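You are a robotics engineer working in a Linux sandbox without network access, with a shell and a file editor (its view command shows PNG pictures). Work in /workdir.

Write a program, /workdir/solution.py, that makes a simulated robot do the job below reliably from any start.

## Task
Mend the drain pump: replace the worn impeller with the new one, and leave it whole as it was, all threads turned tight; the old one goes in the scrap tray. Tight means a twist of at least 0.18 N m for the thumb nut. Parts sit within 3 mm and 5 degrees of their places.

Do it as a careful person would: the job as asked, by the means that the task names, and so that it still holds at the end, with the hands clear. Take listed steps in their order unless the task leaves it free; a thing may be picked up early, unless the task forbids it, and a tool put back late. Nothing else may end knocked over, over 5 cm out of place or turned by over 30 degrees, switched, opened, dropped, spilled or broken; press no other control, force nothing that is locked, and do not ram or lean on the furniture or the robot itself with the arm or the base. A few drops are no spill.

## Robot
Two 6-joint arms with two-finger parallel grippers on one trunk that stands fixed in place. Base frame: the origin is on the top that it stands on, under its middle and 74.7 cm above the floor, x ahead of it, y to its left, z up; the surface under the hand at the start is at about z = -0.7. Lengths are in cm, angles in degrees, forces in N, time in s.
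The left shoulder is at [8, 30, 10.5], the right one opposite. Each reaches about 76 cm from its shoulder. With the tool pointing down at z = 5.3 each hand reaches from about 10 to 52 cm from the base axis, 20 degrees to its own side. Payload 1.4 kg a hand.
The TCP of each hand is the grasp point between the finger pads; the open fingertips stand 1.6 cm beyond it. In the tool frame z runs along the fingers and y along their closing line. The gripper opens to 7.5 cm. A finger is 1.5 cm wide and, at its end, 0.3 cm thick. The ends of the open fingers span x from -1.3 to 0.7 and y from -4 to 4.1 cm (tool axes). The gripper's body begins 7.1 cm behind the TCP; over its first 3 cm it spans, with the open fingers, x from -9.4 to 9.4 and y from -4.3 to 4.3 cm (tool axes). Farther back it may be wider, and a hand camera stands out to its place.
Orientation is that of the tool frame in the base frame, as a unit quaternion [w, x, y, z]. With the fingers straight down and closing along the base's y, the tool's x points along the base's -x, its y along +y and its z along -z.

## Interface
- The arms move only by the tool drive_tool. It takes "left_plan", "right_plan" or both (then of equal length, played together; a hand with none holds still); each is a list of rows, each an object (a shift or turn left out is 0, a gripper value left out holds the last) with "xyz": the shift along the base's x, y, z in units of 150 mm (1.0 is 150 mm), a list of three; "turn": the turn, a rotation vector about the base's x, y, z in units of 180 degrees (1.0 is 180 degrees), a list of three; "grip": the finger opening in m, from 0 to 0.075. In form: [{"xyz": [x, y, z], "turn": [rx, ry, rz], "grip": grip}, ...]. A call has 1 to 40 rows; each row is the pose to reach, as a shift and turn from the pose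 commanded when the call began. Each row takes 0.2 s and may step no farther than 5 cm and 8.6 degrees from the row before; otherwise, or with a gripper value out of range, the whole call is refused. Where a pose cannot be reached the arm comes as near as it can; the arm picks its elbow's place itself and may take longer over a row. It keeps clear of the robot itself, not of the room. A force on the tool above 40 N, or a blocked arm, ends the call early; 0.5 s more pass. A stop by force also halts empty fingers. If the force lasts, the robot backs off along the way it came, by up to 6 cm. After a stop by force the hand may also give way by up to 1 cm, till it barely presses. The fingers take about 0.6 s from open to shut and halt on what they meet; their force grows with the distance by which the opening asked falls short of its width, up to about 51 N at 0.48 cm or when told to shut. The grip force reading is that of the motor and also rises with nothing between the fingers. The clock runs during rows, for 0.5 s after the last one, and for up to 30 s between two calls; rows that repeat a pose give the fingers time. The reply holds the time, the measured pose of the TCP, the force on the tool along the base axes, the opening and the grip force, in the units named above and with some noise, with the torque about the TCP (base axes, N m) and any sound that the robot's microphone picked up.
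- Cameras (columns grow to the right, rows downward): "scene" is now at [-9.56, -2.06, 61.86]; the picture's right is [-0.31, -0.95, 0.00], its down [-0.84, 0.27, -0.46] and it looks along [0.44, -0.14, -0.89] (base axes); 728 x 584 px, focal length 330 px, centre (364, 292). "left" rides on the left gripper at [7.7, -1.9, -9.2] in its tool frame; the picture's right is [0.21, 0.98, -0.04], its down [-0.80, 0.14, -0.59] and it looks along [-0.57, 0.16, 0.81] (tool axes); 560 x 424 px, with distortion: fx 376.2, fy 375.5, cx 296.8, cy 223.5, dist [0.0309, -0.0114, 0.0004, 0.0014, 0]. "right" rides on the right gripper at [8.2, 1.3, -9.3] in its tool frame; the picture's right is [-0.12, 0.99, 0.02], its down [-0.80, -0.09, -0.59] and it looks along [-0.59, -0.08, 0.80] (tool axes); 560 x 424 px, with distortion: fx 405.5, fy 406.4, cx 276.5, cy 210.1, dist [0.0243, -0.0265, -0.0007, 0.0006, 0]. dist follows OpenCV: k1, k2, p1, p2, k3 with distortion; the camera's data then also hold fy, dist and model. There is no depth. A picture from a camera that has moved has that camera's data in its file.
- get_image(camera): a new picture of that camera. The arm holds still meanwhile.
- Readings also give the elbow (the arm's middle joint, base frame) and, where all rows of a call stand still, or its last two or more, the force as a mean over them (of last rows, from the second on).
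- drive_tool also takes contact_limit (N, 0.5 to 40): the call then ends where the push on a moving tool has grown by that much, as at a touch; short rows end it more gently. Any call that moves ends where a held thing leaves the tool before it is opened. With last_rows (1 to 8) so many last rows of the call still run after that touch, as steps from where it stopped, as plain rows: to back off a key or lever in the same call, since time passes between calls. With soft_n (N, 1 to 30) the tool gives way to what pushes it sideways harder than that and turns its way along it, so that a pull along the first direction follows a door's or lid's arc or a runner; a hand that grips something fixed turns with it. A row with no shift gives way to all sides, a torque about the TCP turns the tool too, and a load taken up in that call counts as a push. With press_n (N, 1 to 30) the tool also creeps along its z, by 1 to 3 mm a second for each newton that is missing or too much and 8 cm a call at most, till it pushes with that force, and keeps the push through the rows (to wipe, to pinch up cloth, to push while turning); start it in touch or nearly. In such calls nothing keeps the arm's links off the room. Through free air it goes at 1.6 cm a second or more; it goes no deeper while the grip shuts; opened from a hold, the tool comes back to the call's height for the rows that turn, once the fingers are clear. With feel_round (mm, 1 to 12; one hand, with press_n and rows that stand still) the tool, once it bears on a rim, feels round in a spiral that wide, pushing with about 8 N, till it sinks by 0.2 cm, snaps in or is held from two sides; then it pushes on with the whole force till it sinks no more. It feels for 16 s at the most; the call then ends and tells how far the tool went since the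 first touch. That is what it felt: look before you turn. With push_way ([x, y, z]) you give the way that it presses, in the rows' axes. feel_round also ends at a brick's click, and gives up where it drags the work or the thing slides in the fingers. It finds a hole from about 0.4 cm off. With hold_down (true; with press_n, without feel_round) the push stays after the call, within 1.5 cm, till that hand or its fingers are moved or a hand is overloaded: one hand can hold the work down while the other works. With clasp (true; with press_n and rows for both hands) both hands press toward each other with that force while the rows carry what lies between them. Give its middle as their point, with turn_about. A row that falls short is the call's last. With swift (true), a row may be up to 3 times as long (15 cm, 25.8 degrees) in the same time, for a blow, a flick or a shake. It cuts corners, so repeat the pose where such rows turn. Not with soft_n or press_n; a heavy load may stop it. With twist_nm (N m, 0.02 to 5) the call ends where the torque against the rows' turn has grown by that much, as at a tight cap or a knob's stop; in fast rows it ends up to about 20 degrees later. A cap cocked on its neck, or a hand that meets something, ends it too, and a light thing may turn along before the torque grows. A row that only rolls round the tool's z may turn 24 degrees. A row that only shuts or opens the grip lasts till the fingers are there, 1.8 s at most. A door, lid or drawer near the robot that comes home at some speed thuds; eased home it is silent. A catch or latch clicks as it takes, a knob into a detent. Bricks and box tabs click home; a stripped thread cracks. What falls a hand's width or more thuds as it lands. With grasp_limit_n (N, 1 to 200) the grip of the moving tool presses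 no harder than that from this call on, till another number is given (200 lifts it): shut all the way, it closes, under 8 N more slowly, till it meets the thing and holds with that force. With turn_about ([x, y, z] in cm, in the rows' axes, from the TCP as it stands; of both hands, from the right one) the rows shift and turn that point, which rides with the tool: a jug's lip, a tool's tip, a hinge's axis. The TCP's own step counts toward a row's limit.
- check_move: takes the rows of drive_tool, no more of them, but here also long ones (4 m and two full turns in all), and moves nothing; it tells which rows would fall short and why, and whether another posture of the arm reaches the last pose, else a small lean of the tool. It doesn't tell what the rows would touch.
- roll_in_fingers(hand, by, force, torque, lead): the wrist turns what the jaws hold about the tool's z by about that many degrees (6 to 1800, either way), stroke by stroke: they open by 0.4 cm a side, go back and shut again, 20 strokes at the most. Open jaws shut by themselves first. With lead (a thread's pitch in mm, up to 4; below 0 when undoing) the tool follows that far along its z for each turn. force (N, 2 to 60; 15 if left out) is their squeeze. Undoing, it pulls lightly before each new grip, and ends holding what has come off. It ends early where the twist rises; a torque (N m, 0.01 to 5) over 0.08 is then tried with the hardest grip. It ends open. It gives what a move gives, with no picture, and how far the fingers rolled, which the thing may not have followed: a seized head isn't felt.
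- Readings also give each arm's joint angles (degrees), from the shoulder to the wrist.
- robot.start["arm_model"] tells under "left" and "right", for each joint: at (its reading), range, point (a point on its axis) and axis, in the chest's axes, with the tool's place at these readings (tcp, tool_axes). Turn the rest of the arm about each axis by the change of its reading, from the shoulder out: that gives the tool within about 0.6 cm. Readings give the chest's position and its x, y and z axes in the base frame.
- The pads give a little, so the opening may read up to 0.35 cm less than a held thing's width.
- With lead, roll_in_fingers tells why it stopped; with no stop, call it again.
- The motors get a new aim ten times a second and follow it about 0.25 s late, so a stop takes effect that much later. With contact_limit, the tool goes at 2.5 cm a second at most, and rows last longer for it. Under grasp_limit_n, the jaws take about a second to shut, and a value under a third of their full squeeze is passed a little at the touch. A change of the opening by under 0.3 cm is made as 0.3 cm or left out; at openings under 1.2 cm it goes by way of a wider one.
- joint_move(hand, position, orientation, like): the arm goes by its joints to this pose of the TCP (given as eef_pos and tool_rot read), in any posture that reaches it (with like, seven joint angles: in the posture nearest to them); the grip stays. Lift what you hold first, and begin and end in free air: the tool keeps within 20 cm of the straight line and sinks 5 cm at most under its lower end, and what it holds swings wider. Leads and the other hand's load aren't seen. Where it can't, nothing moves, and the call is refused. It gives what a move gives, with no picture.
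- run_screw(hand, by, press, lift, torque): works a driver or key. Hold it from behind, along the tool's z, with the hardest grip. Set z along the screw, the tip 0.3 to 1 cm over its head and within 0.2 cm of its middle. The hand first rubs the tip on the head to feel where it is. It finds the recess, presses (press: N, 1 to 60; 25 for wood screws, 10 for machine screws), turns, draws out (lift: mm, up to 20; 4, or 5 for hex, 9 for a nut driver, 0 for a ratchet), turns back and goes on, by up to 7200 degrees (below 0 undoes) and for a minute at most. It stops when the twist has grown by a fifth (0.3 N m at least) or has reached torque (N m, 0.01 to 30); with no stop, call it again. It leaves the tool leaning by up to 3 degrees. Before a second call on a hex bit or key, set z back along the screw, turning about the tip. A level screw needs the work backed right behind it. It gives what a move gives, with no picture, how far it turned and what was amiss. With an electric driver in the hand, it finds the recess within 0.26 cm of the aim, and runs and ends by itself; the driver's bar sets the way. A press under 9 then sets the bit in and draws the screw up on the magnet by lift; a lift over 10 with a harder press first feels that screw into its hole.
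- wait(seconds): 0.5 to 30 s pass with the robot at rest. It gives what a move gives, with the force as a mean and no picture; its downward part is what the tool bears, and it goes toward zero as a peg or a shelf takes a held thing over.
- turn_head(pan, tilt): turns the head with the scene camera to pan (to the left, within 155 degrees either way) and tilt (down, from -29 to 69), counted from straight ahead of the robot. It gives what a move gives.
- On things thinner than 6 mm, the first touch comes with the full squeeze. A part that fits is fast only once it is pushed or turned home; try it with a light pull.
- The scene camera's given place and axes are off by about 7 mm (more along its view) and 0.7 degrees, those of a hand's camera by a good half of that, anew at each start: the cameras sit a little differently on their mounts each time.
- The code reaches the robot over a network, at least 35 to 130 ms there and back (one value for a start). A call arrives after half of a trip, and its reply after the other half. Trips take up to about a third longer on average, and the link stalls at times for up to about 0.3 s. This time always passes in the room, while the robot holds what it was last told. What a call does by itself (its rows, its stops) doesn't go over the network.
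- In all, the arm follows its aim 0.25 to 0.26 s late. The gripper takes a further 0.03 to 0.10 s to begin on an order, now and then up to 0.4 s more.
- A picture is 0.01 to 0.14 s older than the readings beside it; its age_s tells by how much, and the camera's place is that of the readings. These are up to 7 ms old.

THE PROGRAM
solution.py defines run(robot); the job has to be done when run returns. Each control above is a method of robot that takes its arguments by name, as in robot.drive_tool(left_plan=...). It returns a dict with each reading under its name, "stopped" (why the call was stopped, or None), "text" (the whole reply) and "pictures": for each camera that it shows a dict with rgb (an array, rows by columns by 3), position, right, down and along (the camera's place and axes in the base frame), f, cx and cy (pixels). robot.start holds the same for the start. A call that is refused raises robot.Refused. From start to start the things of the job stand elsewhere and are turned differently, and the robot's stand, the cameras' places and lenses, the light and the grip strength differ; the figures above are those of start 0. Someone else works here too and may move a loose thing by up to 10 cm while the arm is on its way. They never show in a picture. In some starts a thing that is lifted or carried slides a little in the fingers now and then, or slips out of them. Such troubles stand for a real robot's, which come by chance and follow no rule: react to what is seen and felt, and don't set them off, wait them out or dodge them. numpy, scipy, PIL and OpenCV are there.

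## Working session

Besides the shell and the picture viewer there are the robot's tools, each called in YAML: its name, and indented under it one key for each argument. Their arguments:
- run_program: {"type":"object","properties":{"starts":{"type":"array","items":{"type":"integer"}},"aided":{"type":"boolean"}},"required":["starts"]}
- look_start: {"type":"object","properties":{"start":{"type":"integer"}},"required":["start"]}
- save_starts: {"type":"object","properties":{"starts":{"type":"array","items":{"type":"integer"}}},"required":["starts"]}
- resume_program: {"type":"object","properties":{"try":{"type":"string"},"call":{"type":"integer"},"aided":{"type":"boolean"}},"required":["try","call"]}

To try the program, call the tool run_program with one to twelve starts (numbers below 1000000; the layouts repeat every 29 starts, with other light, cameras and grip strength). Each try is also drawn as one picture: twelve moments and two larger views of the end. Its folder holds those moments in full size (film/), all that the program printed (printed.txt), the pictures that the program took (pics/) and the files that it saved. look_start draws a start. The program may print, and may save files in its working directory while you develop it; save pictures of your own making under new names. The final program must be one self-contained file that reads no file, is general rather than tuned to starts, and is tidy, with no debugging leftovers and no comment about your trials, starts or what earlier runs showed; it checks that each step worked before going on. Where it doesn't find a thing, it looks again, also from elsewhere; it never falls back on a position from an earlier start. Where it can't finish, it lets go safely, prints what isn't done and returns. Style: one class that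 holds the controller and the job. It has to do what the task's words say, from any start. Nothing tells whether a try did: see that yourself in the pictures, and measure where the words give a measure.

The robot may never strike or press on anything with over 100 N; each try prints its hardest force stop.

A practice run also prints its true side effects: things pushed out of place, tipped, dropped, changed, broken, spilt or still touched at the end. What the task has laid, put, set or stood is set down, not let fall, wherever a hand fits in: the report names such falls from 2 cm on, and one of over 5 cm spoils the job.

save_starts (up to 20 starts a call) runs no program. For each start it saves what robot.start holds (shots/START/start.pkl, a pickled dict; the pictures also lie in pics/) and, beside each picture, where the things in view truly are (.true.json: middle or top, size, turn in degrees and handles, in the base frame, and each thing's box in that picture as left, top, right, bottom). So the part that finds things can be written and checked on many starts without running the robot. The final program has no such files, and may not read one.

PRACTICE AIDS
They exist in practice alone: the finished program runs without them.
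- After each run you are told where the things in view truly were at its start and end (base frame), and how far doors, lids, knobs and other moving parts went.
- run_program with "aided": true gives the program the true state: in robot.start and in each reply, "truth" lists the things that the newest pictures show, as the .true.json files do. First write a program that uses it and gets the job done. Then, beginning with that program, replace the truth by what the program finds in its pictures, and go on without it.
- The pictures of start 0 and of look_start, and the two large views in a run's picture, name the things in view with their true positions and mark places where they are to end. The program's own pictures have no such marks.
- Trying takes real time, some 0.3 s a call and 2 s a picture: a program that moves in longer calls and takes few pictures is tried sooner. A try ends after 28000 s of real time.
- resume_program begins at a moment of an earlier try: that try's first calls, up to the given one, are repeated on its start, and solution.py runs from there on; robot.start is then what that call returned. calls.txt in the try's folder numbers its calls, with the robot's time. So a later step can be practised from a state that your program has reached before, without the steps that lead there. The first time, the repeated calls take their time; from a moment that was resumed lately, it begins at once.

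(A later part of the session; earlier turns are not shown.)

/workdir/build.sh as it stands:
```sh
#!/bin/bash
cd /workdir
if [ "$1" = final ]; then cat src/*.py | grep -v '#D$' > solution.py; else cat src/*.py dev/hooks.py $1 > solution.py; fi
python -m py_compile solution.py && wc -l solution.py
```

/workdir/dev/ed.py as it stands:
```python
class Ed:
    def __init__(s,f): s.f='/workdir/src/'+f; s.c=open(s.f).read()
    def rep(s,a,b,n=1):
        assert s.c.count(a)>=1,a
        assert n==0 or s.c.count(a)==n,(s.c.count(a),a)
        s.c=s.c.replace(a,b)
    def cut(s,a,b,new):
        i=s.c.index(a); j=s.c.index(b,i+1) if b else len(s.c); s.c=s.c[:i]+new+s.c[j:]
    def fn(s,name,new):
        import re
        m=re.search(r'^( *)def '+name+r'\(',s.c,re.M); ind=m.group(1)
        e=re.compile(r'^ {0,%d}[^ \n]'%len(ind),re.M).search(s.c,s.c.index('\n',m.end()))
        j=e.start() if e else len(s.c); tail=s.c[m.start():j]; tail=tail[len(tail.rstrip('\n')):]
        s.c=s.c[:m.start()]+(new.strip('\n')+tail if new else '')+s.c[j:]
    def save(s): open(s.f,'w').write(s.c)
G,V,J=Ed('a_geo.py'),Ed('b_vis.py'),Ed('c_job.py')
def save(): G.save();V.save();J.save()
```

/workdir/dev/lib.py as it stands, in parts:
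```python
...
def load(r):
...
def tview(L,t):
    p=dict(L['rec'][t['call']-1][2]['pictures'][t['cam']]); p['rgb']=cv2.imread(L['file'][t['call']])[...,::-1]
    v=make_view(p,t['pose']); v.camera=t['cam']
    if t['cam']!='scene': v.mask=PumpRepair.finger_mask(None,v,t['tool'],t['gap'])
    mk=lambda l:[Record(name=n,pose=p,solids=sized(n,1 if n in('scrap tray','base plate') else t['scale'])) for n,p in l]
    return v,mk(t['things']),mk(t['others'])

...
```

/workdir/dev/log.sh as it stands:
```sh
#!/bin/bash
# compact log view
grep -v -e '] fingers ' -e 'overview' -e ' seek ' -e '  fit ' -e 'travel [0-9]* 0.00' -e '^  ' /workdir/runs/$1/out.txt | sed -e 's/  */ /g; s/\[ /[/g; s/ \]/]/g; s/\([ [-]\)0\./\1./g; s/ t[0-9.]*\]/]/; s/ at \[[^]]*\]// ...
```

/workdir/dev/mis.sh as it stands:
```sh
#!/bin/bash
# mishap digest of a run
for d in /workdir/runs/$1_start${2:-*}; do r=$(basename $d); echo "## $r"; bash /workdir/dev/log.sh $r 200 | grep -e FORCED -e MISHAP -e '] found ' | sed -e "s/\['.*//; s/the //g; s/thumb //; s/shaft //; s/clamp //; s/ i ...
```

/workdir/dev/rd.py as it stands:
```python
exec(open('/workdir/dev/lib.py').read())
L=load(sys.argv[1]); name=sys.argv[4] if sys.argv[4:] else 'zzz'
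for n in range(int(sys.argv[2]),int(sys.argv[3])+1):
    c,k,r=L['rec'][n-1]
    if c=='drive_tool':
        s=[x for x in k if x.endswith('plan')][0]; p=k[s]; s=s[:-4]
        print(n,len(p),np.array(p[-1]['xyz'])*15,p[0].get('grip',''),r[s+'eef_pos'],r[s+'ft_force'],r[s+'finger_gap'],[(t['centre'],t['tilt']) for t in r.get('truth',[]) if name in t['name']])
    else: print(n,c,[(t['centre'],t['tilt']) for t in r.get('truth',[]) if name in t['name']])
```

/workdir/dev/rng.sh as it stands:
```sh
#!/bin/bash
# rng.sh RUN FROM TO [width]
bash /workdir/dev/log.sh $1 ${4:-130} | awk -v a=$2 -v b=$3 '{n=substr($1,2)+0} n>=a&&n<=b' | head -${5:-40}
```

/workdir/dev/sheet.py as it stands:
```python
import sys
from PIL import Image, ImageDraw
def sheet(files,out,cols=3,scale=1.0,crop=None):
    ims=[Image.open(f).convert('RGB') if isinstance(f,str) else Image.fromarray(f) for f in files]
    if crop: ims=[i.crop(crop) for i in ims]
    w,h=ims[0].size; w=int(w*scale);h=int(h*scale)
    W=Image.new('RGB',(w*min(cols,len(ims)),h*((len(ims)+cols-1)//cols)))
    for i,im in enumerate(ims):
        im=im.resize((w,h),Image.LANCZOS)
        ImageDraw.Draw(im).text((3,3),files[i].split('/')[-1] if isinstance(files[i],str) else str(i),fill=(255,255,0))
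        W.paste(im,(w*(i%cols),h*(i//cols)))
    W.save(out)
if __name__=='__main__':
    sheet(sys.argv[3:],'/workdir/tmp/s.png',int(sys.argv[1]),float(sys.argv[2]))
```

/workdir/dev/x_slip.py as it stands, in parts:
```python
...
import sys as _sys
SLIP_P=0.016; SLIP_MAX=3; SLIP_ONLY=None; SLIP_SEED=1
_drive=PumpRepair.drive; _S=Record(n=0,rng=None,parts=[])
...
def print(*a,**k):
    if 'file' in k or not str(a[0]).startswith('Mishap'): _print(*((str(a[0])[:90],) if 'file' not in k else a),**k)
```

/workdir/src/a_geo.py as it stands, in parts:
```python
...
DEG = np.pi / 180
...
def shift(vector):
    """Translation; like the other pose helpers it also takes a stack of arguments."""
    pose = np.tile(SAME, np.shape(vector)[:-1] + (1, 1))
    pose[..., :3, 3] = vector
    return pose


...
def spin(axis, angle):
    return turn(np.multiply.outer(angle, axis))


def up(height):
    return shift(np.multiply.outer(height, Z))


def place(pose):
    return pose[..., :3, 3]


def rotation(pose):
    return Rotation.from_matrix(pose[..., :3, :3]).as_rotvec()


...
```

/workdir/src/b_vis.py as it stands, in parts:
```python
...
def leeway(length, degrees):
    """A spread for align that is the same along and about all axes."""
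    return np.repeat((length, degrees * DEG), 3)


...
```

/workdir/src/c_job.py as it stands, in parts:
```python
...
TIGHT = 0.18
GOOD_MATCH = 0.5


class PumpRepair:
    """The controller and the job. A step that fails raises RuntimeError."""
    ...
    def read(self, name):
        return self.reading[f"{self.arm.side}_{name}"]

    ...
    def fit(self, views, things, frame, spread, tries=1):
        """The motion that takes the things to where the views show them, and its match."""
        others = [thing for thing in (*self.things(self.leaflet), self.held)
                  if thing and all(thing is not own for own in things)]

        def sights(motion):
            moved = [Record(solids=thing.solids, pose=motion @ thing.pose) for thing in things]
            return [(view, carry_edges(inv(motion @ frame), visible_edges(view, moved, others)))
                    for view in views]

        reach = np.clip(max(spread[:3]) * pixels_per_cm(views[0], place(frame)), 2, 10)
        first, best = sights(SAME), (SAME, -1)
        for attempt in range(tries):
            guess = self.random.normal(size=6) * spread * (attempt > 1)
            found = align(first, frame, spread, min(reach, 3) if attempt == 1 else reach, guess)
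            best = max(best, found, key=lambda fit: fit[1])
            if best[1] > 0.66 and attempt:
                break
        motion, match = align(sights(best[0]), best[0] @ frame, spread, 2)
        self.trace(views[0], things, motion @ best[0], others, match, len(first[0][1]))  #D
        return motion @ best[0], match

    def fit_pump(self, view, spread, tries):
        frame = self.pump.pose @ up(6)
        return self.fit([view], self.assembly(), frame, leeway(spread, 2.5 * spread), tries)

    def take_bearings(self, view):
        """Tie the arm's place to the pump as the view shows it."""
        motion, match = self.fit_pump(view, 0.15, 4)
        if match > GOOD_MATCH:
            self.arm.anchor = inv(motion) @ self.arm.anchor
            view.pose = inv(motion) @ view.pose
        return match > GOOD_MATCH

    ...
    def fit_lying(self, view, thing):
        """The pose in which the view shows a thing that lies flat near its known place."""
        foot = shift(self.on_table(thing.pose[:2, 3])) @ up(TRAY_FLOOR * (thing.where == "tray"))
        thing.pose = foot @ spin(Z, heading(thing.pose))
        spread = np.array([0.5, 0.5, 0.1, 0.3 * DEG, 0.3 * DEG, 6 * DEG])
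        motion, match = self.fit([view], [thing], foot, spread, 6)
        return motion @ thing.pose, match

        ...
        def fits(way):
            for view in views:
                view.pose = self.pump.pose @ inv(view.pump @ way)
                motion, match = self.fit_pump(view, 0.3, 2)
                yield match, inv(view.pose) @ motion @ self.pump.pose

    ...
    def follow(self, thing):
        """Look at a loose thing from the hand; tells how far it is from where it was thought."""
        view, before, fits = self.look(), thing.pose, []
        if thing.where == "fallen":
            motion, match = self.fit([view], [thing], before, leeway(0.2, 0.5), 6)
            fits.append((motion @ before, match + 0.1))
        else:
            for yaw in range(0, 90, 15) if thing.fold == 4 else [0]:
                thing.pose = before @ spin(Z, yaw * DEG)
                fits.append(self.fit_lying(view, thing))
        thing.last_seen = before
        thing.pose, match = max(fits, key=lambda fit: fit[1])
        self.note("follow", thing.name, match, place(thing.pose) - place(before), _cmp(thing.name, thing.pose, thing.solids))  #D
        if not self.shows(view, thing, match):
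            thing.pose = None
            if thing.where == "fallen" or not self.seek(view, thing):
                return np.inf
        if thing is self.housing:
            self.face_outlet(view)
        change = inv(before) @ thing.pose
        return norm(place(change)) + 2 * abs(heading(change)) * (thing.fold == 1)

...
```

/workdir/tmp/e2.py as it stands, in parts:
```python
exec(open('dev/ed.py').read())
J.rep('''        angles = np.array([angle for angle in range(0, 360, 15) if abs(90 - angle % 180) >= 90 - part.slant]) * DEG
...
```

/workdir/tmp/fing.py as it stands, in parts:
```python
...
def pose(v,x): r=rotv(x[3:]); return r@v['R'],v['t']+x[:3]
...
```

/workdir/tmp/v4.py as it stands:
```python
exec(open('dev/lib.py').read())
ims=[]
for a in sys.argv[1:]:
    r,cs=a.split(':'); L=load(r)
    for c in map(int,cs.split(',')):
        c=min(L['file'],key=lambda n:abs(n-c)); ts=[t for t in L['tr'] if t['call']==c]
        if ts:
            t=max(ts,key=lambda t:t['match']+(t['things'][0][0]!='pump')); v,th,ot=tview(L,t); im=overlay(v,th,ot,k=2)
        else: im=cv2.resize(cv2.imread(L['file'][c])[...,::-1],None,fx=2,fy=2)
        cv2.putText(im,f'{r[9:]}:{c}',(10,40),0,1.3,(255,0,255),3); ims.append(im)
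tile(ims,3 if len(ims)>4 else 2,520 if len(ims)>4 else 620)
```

```bash
cd /workdir && cat > dev/nudge.py <<'E'
exec(open('/workdir/dev/lib.py').read())
for d in sorted(glob.glob(f'/workdir/runs/{sys.argv[1]}_start*')):
    r=d.split('/')[-1]; L=load(r); last={t['name']:(0,t) for t in L['truth'] or []}
    for n,(c,k,rep) in enumerate(L['rec'],1):
        for t in rep.get('truth') or []:
            if t['name'] in('scrap tray','trim sleeve','dust filter','leaflet') and 'centre' in t:
                if t['name'] in last:
                    m,u=last[t['name']]; dd=np.array(t['centre'])-u['centre']
                    if norm(dd)>.12:
                        s='left' if any('left_plan' in x[1] for x in L['rec'][n:n+9]) else 'right'
                        print(r,t['name'],m,n,dd,'at',u['centre'],'hand',L['read'][n][s+'_eef_pos'])
                last[t['name']]=(n,t)
E
python dev/nudge.py 028; python dev/nudge.py 027; bash dev/mis.sh 028 | grep -B1 "^\["; grep -B7 MISHAP runs/028_start119/out.txt | cut -c1-170
```

```text
028_start116 scrap tray 271 272 [-1.2 -0.3  0. ] at [21.8, -32.7, 0.8] hand [30.85, -24.85, 16.97]
028_start116 leaflet 271 272 [0.1 0.1 0. ] at [44.2, -4.7, 13.6] hand [30.85, -24.85, 16.97]
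028_start124 trim sleeve 267 268 [-0.2  0.   0. ] at [-1.5, -49.7, 2.0] hand [5.5, -48.17, 3.5]
028_start124 trim sleeve 268 269 [-0.8 -0.2  0. ] at [-1.7, -49.7, 2.0] hand [5.42, -48.26, 1.67]
## 028_start116
[291] found bar fallen err [.17 .19 .32] tilt 21.9/22;
--
## 028_start118
[25] found scrap tray table err [.34 -.19 -.17] tilt .0/0;[302] found nut table err [.36 .1 -.18] tilt .0/0;
--
## 028_start119
[21] found new table err [.21 .3 .21] tilt .0/0;[369] nut can't be made out over pump ;
--
## 028_start120
[19] found scrap tray table err [.23 .36 .08] tilt .1/0;
--
## 028_start121
[30] found scrap tray table err [-.08 -.11 .24] tilt .2/0;
--
## 028_start122
[284] found bar table err [-.29 .35 .26] tilt .5/0;
--
## 028_start124
[22] found scrap tray table err [.54 -.1 .08] tilt .3/0;
--
## 028_start125
[28] found scrap tray table err [.36 -.09 .31] tilt .5/0;
--
## 028_start126
[21] found scrap tray table err [.67 -.31 .25] tilt .1/0;
[367 t562.4]    fit thumb nut left 0.87 70 d [-0.04  0.09  0.  ] [2.66 1.96 0.63] at [31.57 18.35  2.63] err [ 0.17 -0.05  0.13] yaw -58.8/-15.0 tilt 3.7/0
[367 t562.4] hold thumb nut 0.85 0.87 [-0.2   0.03  2.  ] [ 0.06 -0.39] at [31.58 18.33  2.61] err [ 0.18 -0.07  0.11] yaw -59.8/-15.0 tilt 0.7/0
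[367 t562.4] travel 3 0.00
[369 t565.4]    fit thumb nut left 0.79 72 d [-0.02 -0.02 -0.  ] [-0.82  0.34  1.14] at [19.46  9.57 12.91] err [ 0.16 -0.03  0.01] yaw -11.9/32.0 tilt 0.8/0
[369 t565.4]    fit thumb nut left 0.83 72 d [-0.12  0.01  0.06] [0.26 3.46 0.43] at [19.41  9.58 12.97] err [ 0.11 -0.02  0.07] yaw -12.6/32.0 tilt 3.7/0
[369 t565.4] hold thumb nut 0.79 0.83 [-0.18  0.01  2.  ] [-0.09  0.49] at [19.46  9.57 12.91] err [ 0.16 -0.03  0.01] yaw -11.9/32.0 tilt 0.8/0
[369 t565.4]    fit pump left 0.46 364 d [ 0.04  0.08 -0.07] [-0.51  0.22 -0.04]
[369 t565.4] MISHAP the thumb nut can't be made out over the pump ['mount', 'sight_in'] [19.29  9.6  13.94]
```

```bash
cd /workdir && python dev/rd.py 028_start116 269 274 "clamp bar"; bash dev/rng.sh 028_start124 255 280 150 40 | grep -v "fit \|hold"; grep "spot\|=== " runs/028_start124/out.txt | head -12| cut -c1-100; python dev/rd.py 028_start124 265 272 "clamp bar"; python tmp/v4.py 028_start124:267,270 028_start119:369 028_start116:291
```

```text
269 1 [-0.  0.  0.] 0.0 [15.61, -49.18, 1.59] [0.8, 1.7, -0.5] 4.05 [([16.2, -49.0, 0.0], 0)]
270 10 [0.06 0.06 3.81]  [15.6, -49.06, 4.87] [0.4, 0.4, -3.1] 4.05 [([16.2, -49.0, 3.2], 0)]
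271 get_image [([16.2, -49.0, 3.2], 0)]
272 25 [ 3.39 44.24  9.01]  [30.85, -24.85, 16.97] [-1.6, -0.9, -2.2] 0.0 [([26.2, -28.6, 2.4], 22)]
273 1 [-0. -0.  0.] 0.05607926519599578 [30.85, -24.85, 16.98] [0.9, 0.7, -0.3] 5.56 [([26.3, -28.6, 2.4], 22)]
274 1 [-0. -0.  0.]  [30.85, -24.85, 16.98] [0.4, -0.2, 0.2] 5.56 [([26.3, -28.6, 2.4], 22)]
[256] line up housing [-.05 -.01 -.02] [.25 -.6 .21]
[257] ease housing .60 .12 [.02 .13 .55] [-.7, .6, .0]
[258] ease housing -.20 .12 [.02 -.03 -.01] [.5, .2, 3.1]
[259] ease housing -.50 .12 [-.01 -.03 -.02] [-.3, .4, 5.5]
[262] outlet 37.63 1.33 0
[262] seated housing .74 [.03 .02 .02] [.23 -.41 -.06] err [.26 .26 .11] yaw -89.2/-89.0 tilt .0/0
[262] === STEP clamp bar mount
[265] follow clamp bar .11 [-1.08 -.31 -.26] err [5.93 .42 .17] yaw 98.7/99.0 tilt .0/0
[267] follow clamp bar .61 [-.29 -.18 .12] err [.15 1.6 .39] yaw 99.4/99.0 tilt .4/0
[270] follow clamp bar .51 [.03 -.75 .02] err [.17 .85 .41] yaw 99.3/99.0 tilt .4/0
[271] odd clamp bar 4.25 [-4.65 . 1.38] .55 .82 23
[273] follow clamp bar .52 [.15 .04 .02] err [.32 .89 .43] yaw 99.4/99.0 tilt .3/0
[280] follow clamp bar .70 [.19 -1.06 -.08] err [.51 -.17 .34] yaw 99.5/99.0 tilt .4/0
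[22 t49.4] === STEP thumb nut lay_down
[62 t138.4] spot thumb nut 1500 [19.5 -1. ] 2.45 32.00 0.00 2.69
[70 t149.8] === STEP thumb nut lay_down
[113 t244.4] spot thumb nut 1500 [18.  5.] 2.50 37.01 0.00 2.55
[122 t255.5] === STEP clamp bar lay_down
[131 t263.9] spot clamp bar 1500 [ 12.  -50.5] 2.53 21.37 0.00 0.21
[139 t277.9] === STEP housing lay_down
[149 t290.7] spot housing 1196 [  3. -13.] 2.15 17.28 0.00 0.57
[157 t301.6] === STEP shaft clip lay_down
[166 t309.6] spot shaft clip 1500 [ 19.5 -52. ] 2.52 25.82 0.00 0.06
[174 t321.5] === STEP worn impeller scrap
[194 t346.8] === STEP new impeller mount
265 get_image [([5.0, -51.0, -0.2], 0)]
266 3 [-6.38  1.19 -0.08] 0.058117070489541206 [6.09, -47.86, 5.28] [0.4, 1.3, 0.9] 5.8 [([5.0, -51.0, -0.2], 0)]
267 get_image [([5.0, -51.0, -0.2], 0)]
268 3 [-0.39 -0.24 -2.01]  [5.5, -48.17, 3.5] [1.1, 0.3, 0.4] 5.8 [([5.0, -51.0, -0.2], 0)]
269 2 [-0.05 -0.03 -1.8 ]  [5.42, -48.26, 1.67] [0.7, -0.4, 1.7] 5.8 [([5.0, -51.0, -0.2], 0)]
270 get_image [([5.0, -51.0, -0.2], 0)]
271 5 [0.11 0.06 4.  ]  [5.54, -48.04, 5.25] [0.0, 0.3, -2.8] 5.8 [([5.0, -51.0, -0.2], 0)]
272 7 [ 0.71 -5.46 -0.47] 0.057492185409982646 [6.13, -53.6, 5.34] [-0.5, -0.5, 1.8] 5.8 [([5.0, -51.0, -0.2], 0)]
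```

View /workdir/tmp/s.png

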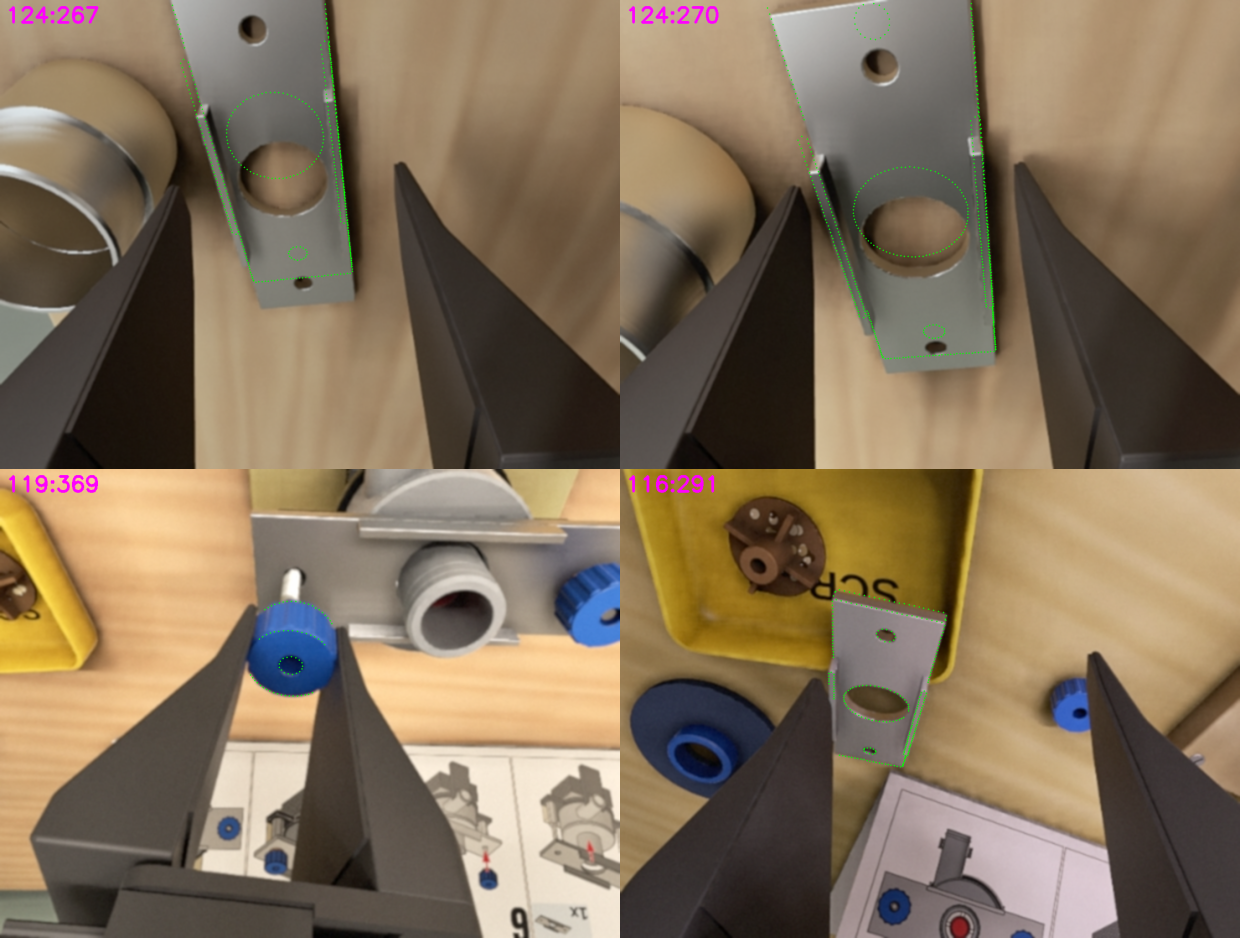

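```bash
cd /workdir && cat > tmp/tb.py <<'E'
exec(open('dev/lib.py').read())
M=[]
for d in sorted(glob.glob('runs/02[578]_start*')):
    r=d.split('/')[-1]; L=load(r); first=min(t['call'] for t in L['tr'] if t['things'][0][0]=='thumb nut')-45
    for t in L['tr']:
        if t['things'][0][0]!='pump' or t['cam']=='scene' or t['gap']>7: continue
        M.append(t['match'])
        if t['match']<.6:
            v,th,ot=tview(L,t); j=Record(leaflet=None,held=None,things=lambda *a:[*th,*ot],trace=lambda *a:0,random=np.random.default_rng(0))
            fr=th[0].pose@up(6); mo,m=PumpRepair.fit(j,[v],th,fr,leeway(.35,.9),20)
            print(r,t['call'],[o[0] for o in t['others']][-1],'%.2f -> %.2f'%(t['match'],m),place(mo@fr)-place(fr),rotation(mo)/DEG)
print(len(M),np.percentile(M,[0,1,5,25,50]))
E
OMP_NUM_THREADS=1 python tmp/tb.py
```

```text
028_start119 369 thumb nut 0.46 -> 0.69 [-0.18 -0.04  0.01] [ 0.2  -0.37 -0.21]
028_start124 145 new impeller 0.58 -> 0.58 [-0. -0.  0.] [-0.    0.   -0.01]
028_start125 379 worn impeller 0.49 -> 0.66 [-0.11  0.    0.06] [-0.39 -1.2  -0.09]
1159 [0.46 0.65 0.68 0.73 0.76]
```

```bash
cd /workdir && cat > tmp/e3.py <<'E'
exec(open('dev/ed.py').read())
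J.rep('''        motion, match = self.fit_pump(view, 0.15, 4)
        if match > GOOD_MATCH:
''','''        motion, match = self.fit_pump(view, 0.15, 4)
        if match < SURE_MATCH:
            motion, match = max((motion, match), self.fit_pump(view, 0.35, 20), key=lambda fit: fit[1])
        if match > GOOD_MATCH:
''')
J.rep('if best[1] > 0.66 and attempt','if best[1] > SURE_MATCH and attempt')
J.rep('GOOD_MATCH = 0.5\n','GOOD_MATCH, SURE_MATCH = 0.5, 0.66\n')
J.rep('''            for yaw in range(0, 90, 15) if thing.fold == 4 else [0]:
                thing.pose = before @ spin(Z, yaw * DEG)
                fits.append(self.fit_lying(view, thing))
''','''            yaws = np.arange(0, 90, 15) * DEG if thing.fold == 4 else [0]
            for yaw, along in product(yaws, np.linspace(-2, 2, 9) if thing is self.bar else [0]):
                thing.pose = before @ spin(Z, yaw) @ shift(along * X)
                fits.append(self.fit_lying(view, thing))
''')
J.rep('for yaw, along in','for yaw, slide in'); J.rep('shift(along * X)','shift(slide * X)')
save()
E
python tmp/e3.py; sed -i 's/SLIP_P=0.016; SLIP_MAX=3; SLIP_ONLY=None; SLIP_SEED=1/SLIP_P=0.008; SLIP_MAX=2; SLIP_ONLY=None; SLIP_SEED=2/' dev/x_slip.py; bash build.sh dev/x_slip.py
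```

```text
1797 solution.py
```

run_program:
  starts: [128,129,130,132,133,134,135,137,139,140,142,144]
  aided: true

```text
start 128: the program ran to its end; ended at 791 s after 473 calls; force stops 0; side effects: none; picture: runs/029_start128/film.png
truly, at the start (base frame, cm): new impeller middle [11.8, -19.3, 0.7], turned 136.0 degrees; pump housing middle [20.1, -12.6, 8.0], turned -76.0 degrees; clamp bar middle [21.6, -12.3, 8.7], turned -76.0 degrees; thumb nut middle [20.4, -7.6, 9.4], turned 58.0 degrees; thumb nut middle [22.8, -16.9, 9.4], turned -76.0 degrees; scrap top [33.5, -35.7, 0.0], turned -75.0 degrees; scrap tray middle [33.5, -35.7, 1.1], turned -75.0 degrees; dust filter middle [55.1, -35.7, 0.4], turned -60.0 degrees; leaflet middle [41.6, -0.5, 12.4], turned -71.0 degrees; trim sleeve middle [14.2, -46.3, 2.5], turned -49.0 degrees
truly, at the end (base frame, cm): pump housing middle [20.2, -12.7, 8.0], turned -76.0 degrees; clamp bar middle [21.5, -12.3, 8.7], turned -76.0 degrees; thumb nut middle [20.4, -7.6, 9.4], turned -153.0 degrees; thumb nut middle [22.8, -16.9, 9.4], turned -81.0 degrees; worn impeller middle [34.0, -37.7, 1.1], turned -86.0 degrees; scrap top [33.5, -35.7, 0.0], turned -75.0 degrees; scrap tray middle [33.5, -35.7, 1.1], turned -75.0 degrees; leaflet middle [41.6, -0.5, 12.4], turned -71.0 degrees; dust filter middle [55.1, -35.7, 0.4], turned -60.0 degrees
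The pump is mended.

start 129: the program ran to its end; ended at 723 s after 450 calls; force stops 0; side effects: none; picture: runs/029_start129/film.png
truly, at the start (base frame, cm): new impeller middle [15.1, -22.6, 0.7], turned 55.0 degrees; pump housing middle [18.5, -9.5, 7.9], turned -80.0 degrees; clamp bar middle [19.9, -9.2, 8.6], turned -80.0 degrees; thumb nut middle [19.1, -4.5, 9.3], turned -80.0 degrees; thumb nut middle [20.7, -14.0, 9.3], turned -80.0 degrees; scrap top [30.6, -35.8, 0.0], turned -72.0 degrees; dust filter middle [45.5, -32.2, 0.4], turned -100.0 degrees; scrap tray middle [30.6, -35.8, 1.1], turned -72.0 degrees; leaflet middle [44.4, 1.5, 12.7], turned -61.0 degrees; trim sleeve middle [5.8, -46.1, 2.5], turned -38.0 degrees
truly, at the end (base frame, cm): pump housing middle [18.4, -9.5, 7.9], turned -81.0 degrees; clamp bar middle [19.9, -9.2, 8.6], turned -81.0 degrees; thumb nut middle [19.1, -4.5, 9.3], turned 79.0 degrees; thumb nut middle [20.7, -14.0, 9.3], turned -177.0 degrees; worn impeller middle [30.2, -34.2, 1.1], turned -132.0 degrees; scrap top [30.6, -35.8, 0.0], turned -72.0 degrees; scrap tray middle [30.6, -35.8, 1.1], turned -72.0 degrees; dust filter middle [45.5, -32.2, 0.4], turned -100.0 degrees; leaflet middle [44.4, 1.5, 12.7], turned -61.0 degrees; trim sleeve middle [5.8, -46.1, 2.5], turned -38.0 degrees
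The pump is mended.

start 130: the program ran to its end; ended at 736 s after 440 calls; force stops 0; side effects: none; picture: runs/029_start130/film.png
truly, at the start (base frame, cm): new impeller middle [13.8, 6.3, 0.5], turned 113.0 degrees; pump housing middle [17.6, 17.2, 8.5], turned -93.0 degrees; clamp bar middle [19.2, 17.1, 9.3], turned -93.0 degrees; thumb nut middle [19.5, 22.5, 10.2], turned 79.0 degrees; thumb nut middle [18.9, 11.7, 10.1], turned -93.0 degrees; scrap top [23.1, -12.2, -0.3], turned -84.0 degrees; leaflet middle [48.5, 24.0, 13.1], turned -110.0 degrees; dust filter middle [40.5, -18.8, 0.1], turned -64.0 degrees; scrap tray middle [23.1, -12.2, 0.8], turned -84.0 degrees; trim sleeve middle [-0.9, -14.5, 2.2], turned -83.0 degrees
truly, at the end (base frame, cm): pump housing middle [17.6, 17.2, 8.5], turned -94.0 degrees; clamp bar middle [19.2, 17.1, 9.3], turned -94.0 degrees; shaft clip middle [19.2, 17.1, 8.7], turned 137.0 degrees; thumb nut middle [19.5, 22.5, 10.1], turned 176.0 degrees; thumb nut middle [18.9, 11.7, 10.1], turned 40.0 degrees; worn impeller middle [23.0, -10.4, 0.9], turned -116.0 degrees; scrap top [23.1, -12.2, -0.3], turned -84.0 degrees; dust filter middle [40.5, -18.8, 0.1], turned -64.0 degrees; leaflet middle [48.5, 24.0, 13.1], turned -110.0 degrees; scrap tray middle [23.1, -12.2, 0.8], turned -84.0 degrees; trim sleeve middle [-0.9, -14.5, 2.2], turned -83.0 degrees
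The pump is mended.

start 132: the program ran to its end; ended at 829 s after 482 calls; force stops 0; side effects: none; picture: runs/029_start132/film.png
truly, at the start (base frame, cm): new impeller middle [25.7, -35.9, 0.9], turned -29.0 degrees; pump housing middle [18.7, -21.9, 8.9], turned -84.0 degrees; clamp bar middle [20.4, -21.8, 9.7], turned -84.0 degrees; thumb nut middle [19.8, -16.3, 10.5], turned -84.0 degrees; thumb nut middle [20.9, -27.2, 10.5], turned -84.0 degrees; leaflet middle [49.4, -20.5, 13.0], turned -88.0 degrees; scrap tray middle [29.2, -48.7, 1.1], turned -71.0 degrees; dust filter middle [50.6, -49.0, 0.5], turned -88.0 degrees; trim sleeve middle [5.8, -56.0, 2.5], turned -39.0 degrees
truly, at the end (base frame, cm): pump housing middle [18.7, -22.0, 8.9], turned -84.0 degrees; clamp bar middle [20.3, -21.9, 9.7], turned -84.0 degrees; thumb nut middle [19.8, -16.3, 10.5], turned -63.0 degrees; thumb nut middle [20.9, -27.2, 10.5], turned -100.0 degrees; worn impeller middle [30.0, -50.6, 1.3], turned -101.0 degrees; scrap top [29.2, -48.7, 0.0], turned -71.0 degrees; scrap tray middle [29.2, -48.7, 1.1], turned -71.0 degrees; leaflet middle [49.4, -20.5, 13.0], turned -88.0 degrees; trim sleeve middle [5.8, -56.0, 2.5], turned -39.0 degrees; dust filter middle [50.6, -49.0, 0.5], turned -88.0 degrees
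The pump is mended.

start 133: the program ran to its end; ended at 799 s after 470 calls; force stops 0; side effects: none; picture: runs/029_start133/film.png
truly, at the start (base frame, cm): new impeller middle [17.0, -0.3, 0.5], turned 153.0 degrees; pump housing middle [16.3, -16.1, 8.4], turned -98.0 degrees; clamp bar middle [17.9, -16.3, 9.2], turned -98.0 degrees; thumb nut middle [18.7, -11.0, 10.2], turned 22.0 degrees; thumb nut middle [17.1, -21.7, 10.0], turned -98.0 degrees; leaflet middle [45.5, -22.7, 11.7], turned -86.0 degrees; scrap tray middle [19.8, -44.7, 0.7], turned -101.0 degrees; trim sleeve middle [-1.4, -46.0, 2.1], turned -57.0 degrees
truly, at the end (base frame, cm): pump housing middle [16.3, -16.1, 8.4], turned -98.0 degrees; clamp bar middle [17.8, -16.3, 9.2], turned -99.0 degrees; thumb nut middle [18.7, -11.0, 10.0], turned -143.0 degrees; thumb nut middle [17.1, -21.7, 10.0], turned 94.0 degrees; worn impeller middle [20.2, -42.8, 0.9], turned 139.0 degrees; scrap top [19.8, -44.7, -0.4], turned -101.0 degrees; leaflet middle [45.5, -22.7, 11.7], turned -86.0 degrees; scrap tray middle [19.8, -44.7, 0.7], turned -101.0 degrees; trim sleeve middle [-1.4, -46.0, 2.1], turned -57.0 degrees; dust filter middle [38.6, -56.2, 0.1], turned -98.0 degrees
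The pump is mended.

start 134: the program ran to its end; ended at 977 s after 584 calls; force stops 0; side effects: none; picture: runs/029_start134/film.png
truly, at the start (base frame, cm): new impeller middle [27.0, 35.5, 0.9], turned 65.0 degrees; pump housing middle [17.2, 12.2, 8.1], turned -91.0 degrees; clamp bar middle [18.7, 12.1, 8.8], turned -91.0 degrees; thumb nut middle [18.8, 17.0, 9.6], turned 24.0 degrees; thumb nut middle [18.6, 7.3, 9.6], turned -133.0 degrees; scrap top [24.3, -13.5, 0.2], turned -86.0 degrees; dust filter middle [36.0, -24.7, 0.6], turned -111.0 degrees; leaflet middle [49.7, 15.1, 12.8], turned -107.0 degrees; scrap tray middle [24.3, -13.5, 1.3], turned -86.0 degrees; trim sleeve middle [-1.5, -17.7, 2.7], turned -136.0 degrees
truly, at the end (base frame, cm): pump housing middle [17.2, 12.2, 8.1], turned -92.0 degrees; clamp bar middle [18.6, 12.1, 8.8], turned -91.0 degrees; shaft clip middle [18.7, 12.1, 8.3], turned -77.0 degrees; thumb nut middle [18.8, 17.0, 9.6], turned -173.0 degrees; thumb nut middle [18.6, 7.3, 9.6], turned -30.0 degrees; worn impeller middle [24.2, -11.9, 1.3], turned -116.0 degrees; scrap top [24.4, -13.8, 0.2], turned -84.0 degrees; dust filter middle [36.0, -24.7, 0.6], turned -111.0 degrees; scrap tray middle [24.4, -13.8, 1.3], turned -84.0 degrees; leaflet middle [49.7, 15.1, 12.8], turned -107.0 degrees; trim sleeve middle [-1.5, -17.7, 2.7], turned -136.0 degrees
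The pump is mended.

start 135: the program ran to its end; ended at 874 s after 535 calls; force stops 0; side effects: none; picture: runs/029_start135/film.png
truly, at the start (base frame, cm): new impeller middle [19.1, 5.3, 1.2], turned 3.0 degrees; pump housing middle [19.6, -10.1, 8.9], turned -81.0 degrees; clamp bar middle [21.2, -9.9, 9.7], turned -81.0 degrees; thumb nut middle [20.4, -4.7, 10.6], turned 82.0 degrees; thumb nut middle [22.0, -15.1, 10.6], turned -76.0 degrees; scrap top [31.8, -34.1, 0.4], turned -91.0 degrees; scrap tray middle [31.8, -34.1, 1.5], turned -91.0 degrees; dust filter middle [50.2, -39.7, 0.8], turned -59.0 degrees; leaflet middle [39.4, 0.7, 13.1], turned -73.0 degrees; trim sleeve middle [12.9, -41.5, 2.9], turned -81.0 degrees
truly, at the end (base frame, cm): pump housing middle [19.6, -10.1, 8.9], turned -82.0 degrees; clamp bar middle [21.2, -10.0, 9.7], turned -82.0 degrees; thumb nut middle [20.4, -4.7, 10.5], turned 59.0 degrees; thumb nut middle [22.0, -15.1, 10.5], turned -27.0 degrees; worn impeller middle [31.8, -36.0, 1.6], turned -149.0 degrees; scrap top [31.8, -34.1, 0.4], turned -91.0 degrees; scrap tray middle [31.8, -34.1, 1.5], turned -91.0 degrees; leaflet middle [39.8, 1.1, 13.1], turned -72.0 degrees; dust filter middle [50.2, -39.7, 0.8], turned -59.0 degrees
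The pump is mended.

start 137: the program ran to its end; ended at 772 s after 369 calls; force stops 0; side effects: none; picture: runs/029_start137/film.png
truly, at the start (base frame, cm): new impeller middle [16.9, 3.0, 0.2], turned 23.0 degrees; pump housing middle [14.2, -10.6, 8.0], turned -91.0 degrees; clamp bar middle [15.8, -10.6, 8.7], turned -91.0 degrees; thumb nut middle [15.9, -5.3, 9.6], turned 147.0 degrees; thumb nut middle [15.7, -15.8, 9.5], turned -91.0 degrees; scrap top [20.8, -36.0, -0.6], turned -95.0 degrees; scrap tray middle [20.8, -36.0, 0.5], turned -95.0 degrees; leaflet middle [40.7, -13.2, 11.8], turned -81.0 degrees; dust filter middle [41.0, -49.0, -0.1], turned -107.0 degrees; trim sleeve middle [2.5, -45.0, 1.9], turned -35.0 degrees
truly, at the end (base frame, cm): new impeller middle [16.9, 3.0, 0.2], turned 23.0 degrees; pump housing middle [14.2, -10.5, 8.0], turned -91.0 degrees; clamp bar middle [15.8, -10.6, 8.7], turned -91.0 degrees; thumb nut middle [6.9, 18.1, 0.3], turned -34.0 degrees; thumb nut middle [25.3, -23.5, 0.0], turned 74.0 degrees; scrap top [20.8, -36.0, -0.6], turned -95.0 degrees; scrap tray middle [20.8, -36.0, 0.5], turned -95.0 degrees; leaflet middle [40.7, -13.2, 11.8], turned -81.0 degrees; dust filter middle [41.0, -49.0, -0.1], turned -107.0 degrees; trim sleeve middle [2.5, -45.0, 1.9], turned -35.0 degrees
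Stopped because the thumb nut could not be put in its place. Not done:

start 139: the program ran to its end; ended at 3959 s after 934 calls; force stops 0; side effects: none; picture: runs/029_start139/film.png
truly, at the start (base frame, cm): new impeller middle [15.1, 0.6, 0.9], turned -61.0 degrees; pump housing middle [17.7, -17.6, 8.3], turned -94.0 degrees; clamp bar middle [19.1, -17.7, 9.0], turned -94.0 degrees; thumb nut middle [19.5, -12.8, 9.8], turned -24.0 degrees; thumb nut middle [18.8, -22.6, 9.9], turned 137.0 degrees; leaflet middle [44.0, -21.0, 13.1], turned -98.0 degrees; scrap tray middle [22.3, -46.4, 1.3], turned -92.0 degrees; dust filter middle [43.6, -50.8, 0.7], turned -36.0 degrees; trim sleeve middle [-1.2, -49.3, 2.7], turned -40.0 degrees
truly, at the end (base frame, cm): new impeller middle [15.1, 0.6, 0.9], turned -61.0 degrees; pump housing middle [24.6, -31.6, 2.7], turned -140.0 degrees; clamp bar middle [9.0, -51.9, 0.4], turned 100.0 degrees; shaft clip middle [7.6, -8.8, 0.5], turned -80.0 degrees; thumb nut middle [24.1, -4.3, 0.7], turned 77.0 degrees; thumb nut middle [30.0, -7.5, 0.7], turned 49.0 degrees; worn impeller middle [19.2, -17.7, 6.7], turned -94.0 degrees; scrap top [22.3, -46.4, 0.2], turned -92.0 degrees; leaflet middle [44.0, -21.0, 13.1], turned -98.0 degrees; scrap tray middle [22.3, -46.4, 1.3], turned -92.0 degrees; dust filter middle [43.6, -50.8, 0.7], turned -36.0 degrees; trim sleeve middle [-1.2, -49.3, 2.7], turned -40.0 degrees
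Stopped because the worn impeller could not be put in its place. Not done:

start 140: the program ran to its end; ended at 889 s after 525 calls; force stops 0; side effects: none; picture: runs/029_start140/film.png
truly, at the start (base frame, cm): new impeller middle [14.2, 0.2, 0.8], turned 44.0 degrees; pump housing middle [17.5, 13.8, 8.4], turned -104.0 degrees; clamp bar middle [18.9, 13.4, 9.1], turned -104.0 degrees; thumb nut middle [20.2, 18.3, 9.9], turned 47.0 degrees; thumb nut middle [17.7, 8.5, 9.9], turned 178.0 degrees; scrap top [18.0, -14.5, 0.0], turned -92.0 degrees; dust filter middle [36.1, -22.3, 0.5], turned -39.0 degrees; leaflet middle [46.5, 5.0, 12.4], turned -121.0 degrees; scrap tray middle [18.0, -14.5, 1.1], turned -92.0 degrees
truly, at the end (base frame, cm): pump housing middle [17.4, 13.8, 8.4], turned -105.0 degrees; clamp bar middle [18.8, 13.4, 9.1], turned -105.0 degrees; shaft clip middle [18.9, 13.4, 8.6], turned -90.0 degrees; thumb nut middle [20.2, 18.3, 9.9], turned -68.0 degrees; thumb nut middle [17.7, 8.5, 9.9], turned 5.0 degrees; worn impeller middle [18.0, -12.8, 1.2], turned -120.0 degrees; scrap top [18.0, -14.5, 0.0], turned -92.0 degrees; dust filter middle [36.1, -22.3, 0.5], turned -39.0 degrees; scrap tray middle [18.0, -14.5, 1.1], turned -92.0 degrees; leaflet middle [46.5, 5.0, 12.4], turned -121.0 degrees
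The pump is mended.

start 142: the program ran to its end; ended at 2243 s after 805 calls; force stops 0; side effects: none; picture: runs/029_start142/film.png
truly, at the start (base frame, cm): new impeller middle [26.3, 17.8, 0.6], turned -98.0 degrees; pump housing middle [13.5, 9.5, 8.1], turned -88.0 degrees; clamp bar middle [15.0, 9.6, 8.8], turned -88.0 degrees; thumb nut middle [14.9, 14.6, 9.6], turned 89.0 degrees; thumb nut middle [15.2, 4.6, 9.5], turned -88.0 degrees; scrap top [22.2, -16.9, -0.1], turned -95.0 degrees; dust filter middle [43.2, -25.9, 0.3], turned -63.0 degrees; leaflet middle [41.8, 17.9, 13.4], turned -87.0 degrees; scrap tray middle [22.2, -16.9, 1.0], turned -95.0 degrees; trim sleeve middle [-1.9, -24.1, 2.4], turned -88.0 degrees
truly, at the end (base frame, cm): pump housing middle [13.5, 9.5, 8.1], turned -88.0 degrees; clamp bar middle [15.0, 9.6, 8.8], turned -88.0 degrees; thumb nut middle [14.9, 14.6, 9.6], turned 109.0 degrees; thumb nut middle [13.9, 5.0, 2.5], turned -106.0 degrees; worn impeller middle [22.5, -15.4, 1.0], turned -135.0 degrees; scrap top [22.2, -16.9, -0.1], turned -95.0 degrees; dust filter middle [43.2, -25.9, 0.3], turned -63.0 degrees; leaflet middle [41.8, 17.9, 13.4], turned -87.0 degrees; scrap tray middle [22.2, -16.9, 1.0], turned -95.0 degrees; trim sleeve middle [-1.9, -24.1, 2.4], turned -88.0 degrees
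Stopped because the thumb nut could not be put in its place. Not done:

start 144: the program ran to its end; ended at 830 s after 501 calls; force stops 0; side effects: none; picture: runs/029_start144/film.png
truly, at the start (base frame, cm): new impeller middle [10.6, 12.7, 0.8], turned 33.0 degrees; pump housing middle [13.5, -6.4, 8.3], turned -82.0 degrees; clamp bar middle [15.0, -6.2, 9.0], turned -82.0 degrees; thumb nut middle [14.3, -1.3, 9.8], turned -157.0 degrees; thumb nut middle [15.7, -11.2, 9.9], turned 32.0 degrees; scrap top [24.4, -30.8, 0.1], turned -70.0 degrees; dust filter middle [41.4, -30.6, 0.5], turned -50.0 degrees; scrap tray middle [24.4, -30.8, 1.2], turned -70.0 degrees; leaflet middle [39.9, 0.7, 12.4], turned -91.0 degrees; trim sleeve middle [-0.9, -40.1, 2.6], turned -123.0 degrees
truly, at the end (base frame, cm): pump housing middle [13.5, -6.4, 8.3], turned -82.0 degrees; clamp bar middle [14.9, -6.2, 9.0], turned -82.0 degrees; thumb nut middle [14.3, -1.3, 9.7], turned 111.0 degrees; thumb nut middle [15.7, -11.2, 9.7], turned 129.0 degrees; worn impeller middle [23.9, -28.9, 1.2], turned -10.0 degrees; scrap top [24.4, -30.8, 0.1], turned -70.0 degrees; scrap tray middle [24.4, -30.8, 1.2], turned -70.0 degrees; dust filter middle [41.4, -30.6, 0.5], turned -50.0 degrees; leaflet middle [39.9, 0.7, 12.4], turned -91.0 degrees; trim sleeve middle [-0.9, -40.1, 2.6], turned -123.0 degrees
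The pump is mended.
```

```bash
cd /workdir; bash dev/mis.sh 029 "*" 620; python dev/nudge.py 029
```

```text
## 029_start128
[226] FORCED clip travel [.12 -.01 9.68];[241] found clip fallen err [-.09 .39 .15] tilt 86.3/86;

## 029_start129
[234] FORCED clip travel [-11.62 -.58 10.44];[250] found clip table err [-.28 .14 .17] tilt 1.0/0;

## 029_start130
[164] FORCED clip travel [20.21 -6.41 1.45];[180] found clip fallen err [.32 -.08 .39] tilt 89.8/90;

## 029_start132
[142] found bar table err [.16 .04 .37] tilt .8/0;[251] FORCED clip rise [1.46 12.26 -1.19];[266] found clip table err [.22 -.07 .36] tilt 1.6/0;

## 029_start133
[358] FORCED nut travel [5.3 .29 11.06];[374] found nut fallen err [.19 -.06 .39] tilt 1.5/0;

## 029_start134
[299] FORCED nut travel [10.79 -3.44 13.85];[314] found nut fallen err [-.28 .13 .36] tilt 127.9/90;[339] nut doesn't lie as it was set down ;[352] found nut fallen err [-.11 1.1 -.21] tilt 176.6/128;[370] nut doesn't lie as it was set down ;[383] found nut fallen err [.1 .33 .12] tilt 93.7/90;[483] FORCED nut rise [-5.28 12.8 -1.];[501] found nut table err [-.08 .13 .13] tilt 1.3/0;

## 029_start135
[21] found scrap tray table err [.52 -.15 -.13] tilt .1/0;[63] FORCED nut travel [5.1 .09 11.66];[84] found nut fallen err [.43 -.11 -.01] tilt .8/0;[148] FORCED nut travel [-.56 2.75 12.9];[166] found nut table err [.45 -.13 .01] tilt .6/0;[181] found nut table err [.48 . -.09] tilt .1/0;[181] there is no room for hand at nut ;[359] found nut table err [.39 -.13 -.09] tilt .1/0;[370] found nut table err [.38 -.17 -.11] tilt .1/0;[382] found nut table err [.37 -.18 -.11] tilt .1/0;

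## 029_start137
[21] found scrap tray table err [.37 -.09 .33] tilt .0/0;[113] FORCED nut travel [2.66 10.6 10.94];[149] found nut fallen err [-.05 .23 .26] tilt 92.3/90;[150] stopped in row 30 (right hand): arm was blocked (arm near robot's body); commanded pose is now measured one ;[163] found nut fallen err [.08 -.03 .6] tilt 87.4/90;[174] fingers didn't close on nut ;[187] found nut fallen err [.04 .09 .4] tilt 89.1/90;[198] fingers didn't close on nut ;[211] found nut fallen err [.18 .26 .73] tilt 161.9/90;[222] fingers didn't close on nut ;[235] found nut fallen err [.05 .07 .49] tilt 85.4/90;[246] fingers didn't close on 

## 029_start139
[123] FORCED bar travel [37.39 -6.26 6.39];[138] found bar table err [.09 -.14 .31] tilt .7/0;[204] FORCED worn travel [.07 -.06 7.59];[265] worn is not to be seen ;[290] found worn fallen err [6.26 1.1 -5.38] tilt 85.6/0;[290] there is no room for hand at worn ;[336] found worn fallen err [6.57 -1.5 -5.4] tilt 114.8/0;[361] found worn fallen err [7.47 .08 -5.76] tilt 84.8/0;[423] worn is not to be seen ;[486] worn is not to be seen ;[549] worn is not to be seen ;[562] found worn fallen err [7.25 -1.95 -6.03] tilt 91.5/0;[624] worn is not to be seen ;[686] worn is not to be seen ;[748] worn is not to be seen ;[80

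## 029_start140
[146] FORCED housing travel [-17.2 15.95 10.04];[161] found housing table err [.07 .37 .03] tilt .3/0;[231] FORCED new travel [11.1 -.29 12.8];[250] found new fallen err [-. .04 .13] tilt 124.7/125;[269] new doesn't lie as it was set down ;[289] found new table err [-.16 .27 -.03] tilt 1.4/0;[389] found nut table err [. .38 -.16] tilt .0/0;

## 029_start142
[112] FORCED nut travel [9.31 6.25 8.83];[127] found nut table err [.09 -.16 -.11] tilt 2.2/0;[207] stopped in row 14 (right hand): arm was blocked; commanded pose is now measured one ;[403] FORCED nut travel [5.49 -.26 10.13];[439] found nut fallen err [.05 -.25 -.05] tilt 85.0/90;[439] there is no room for hand at nut ;[501] nut is not to be seen ;[517] found nut fallen err [.01 -.16 -.27] tilt 85.3/90;[517] there is no room for hand at nut ;[578] nut is not to be seen ;[609] found nut fallen err [-.02 -.29 .07] tilt 85.5/90;[609] there is no room for hand at nut ;[625] found nut fallen err [.18 -.51 .12] tilt 

## 029_start144
[185] FORCED worn travel [.09 -.02 11.87];[215] found worn table err [-.05 -.16 .22] tilt 1.2/0;[324] FORCED bar travel [41.94 2.52 4.63];[339] found bar table err [-.13 -.34 .27] tilt .6/0;

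029_start134 scrap tray 299 300 [ 0.1 -0.3  0. ] at [24.3, -13.5, 1.3] hand [16.22, 4.64, 17.78]
029_start135 leaflet 169 170 [0.2 0.2 0. ] at [39.4, 0.8, 13.1] hand [30.87, -8.72, 3.01]
029_start135 leaflet 170 171 [0.2 0.1 0. ] at [39.6, 1.0, 13.1] hand [30.89, -8.56, 2.74]
```

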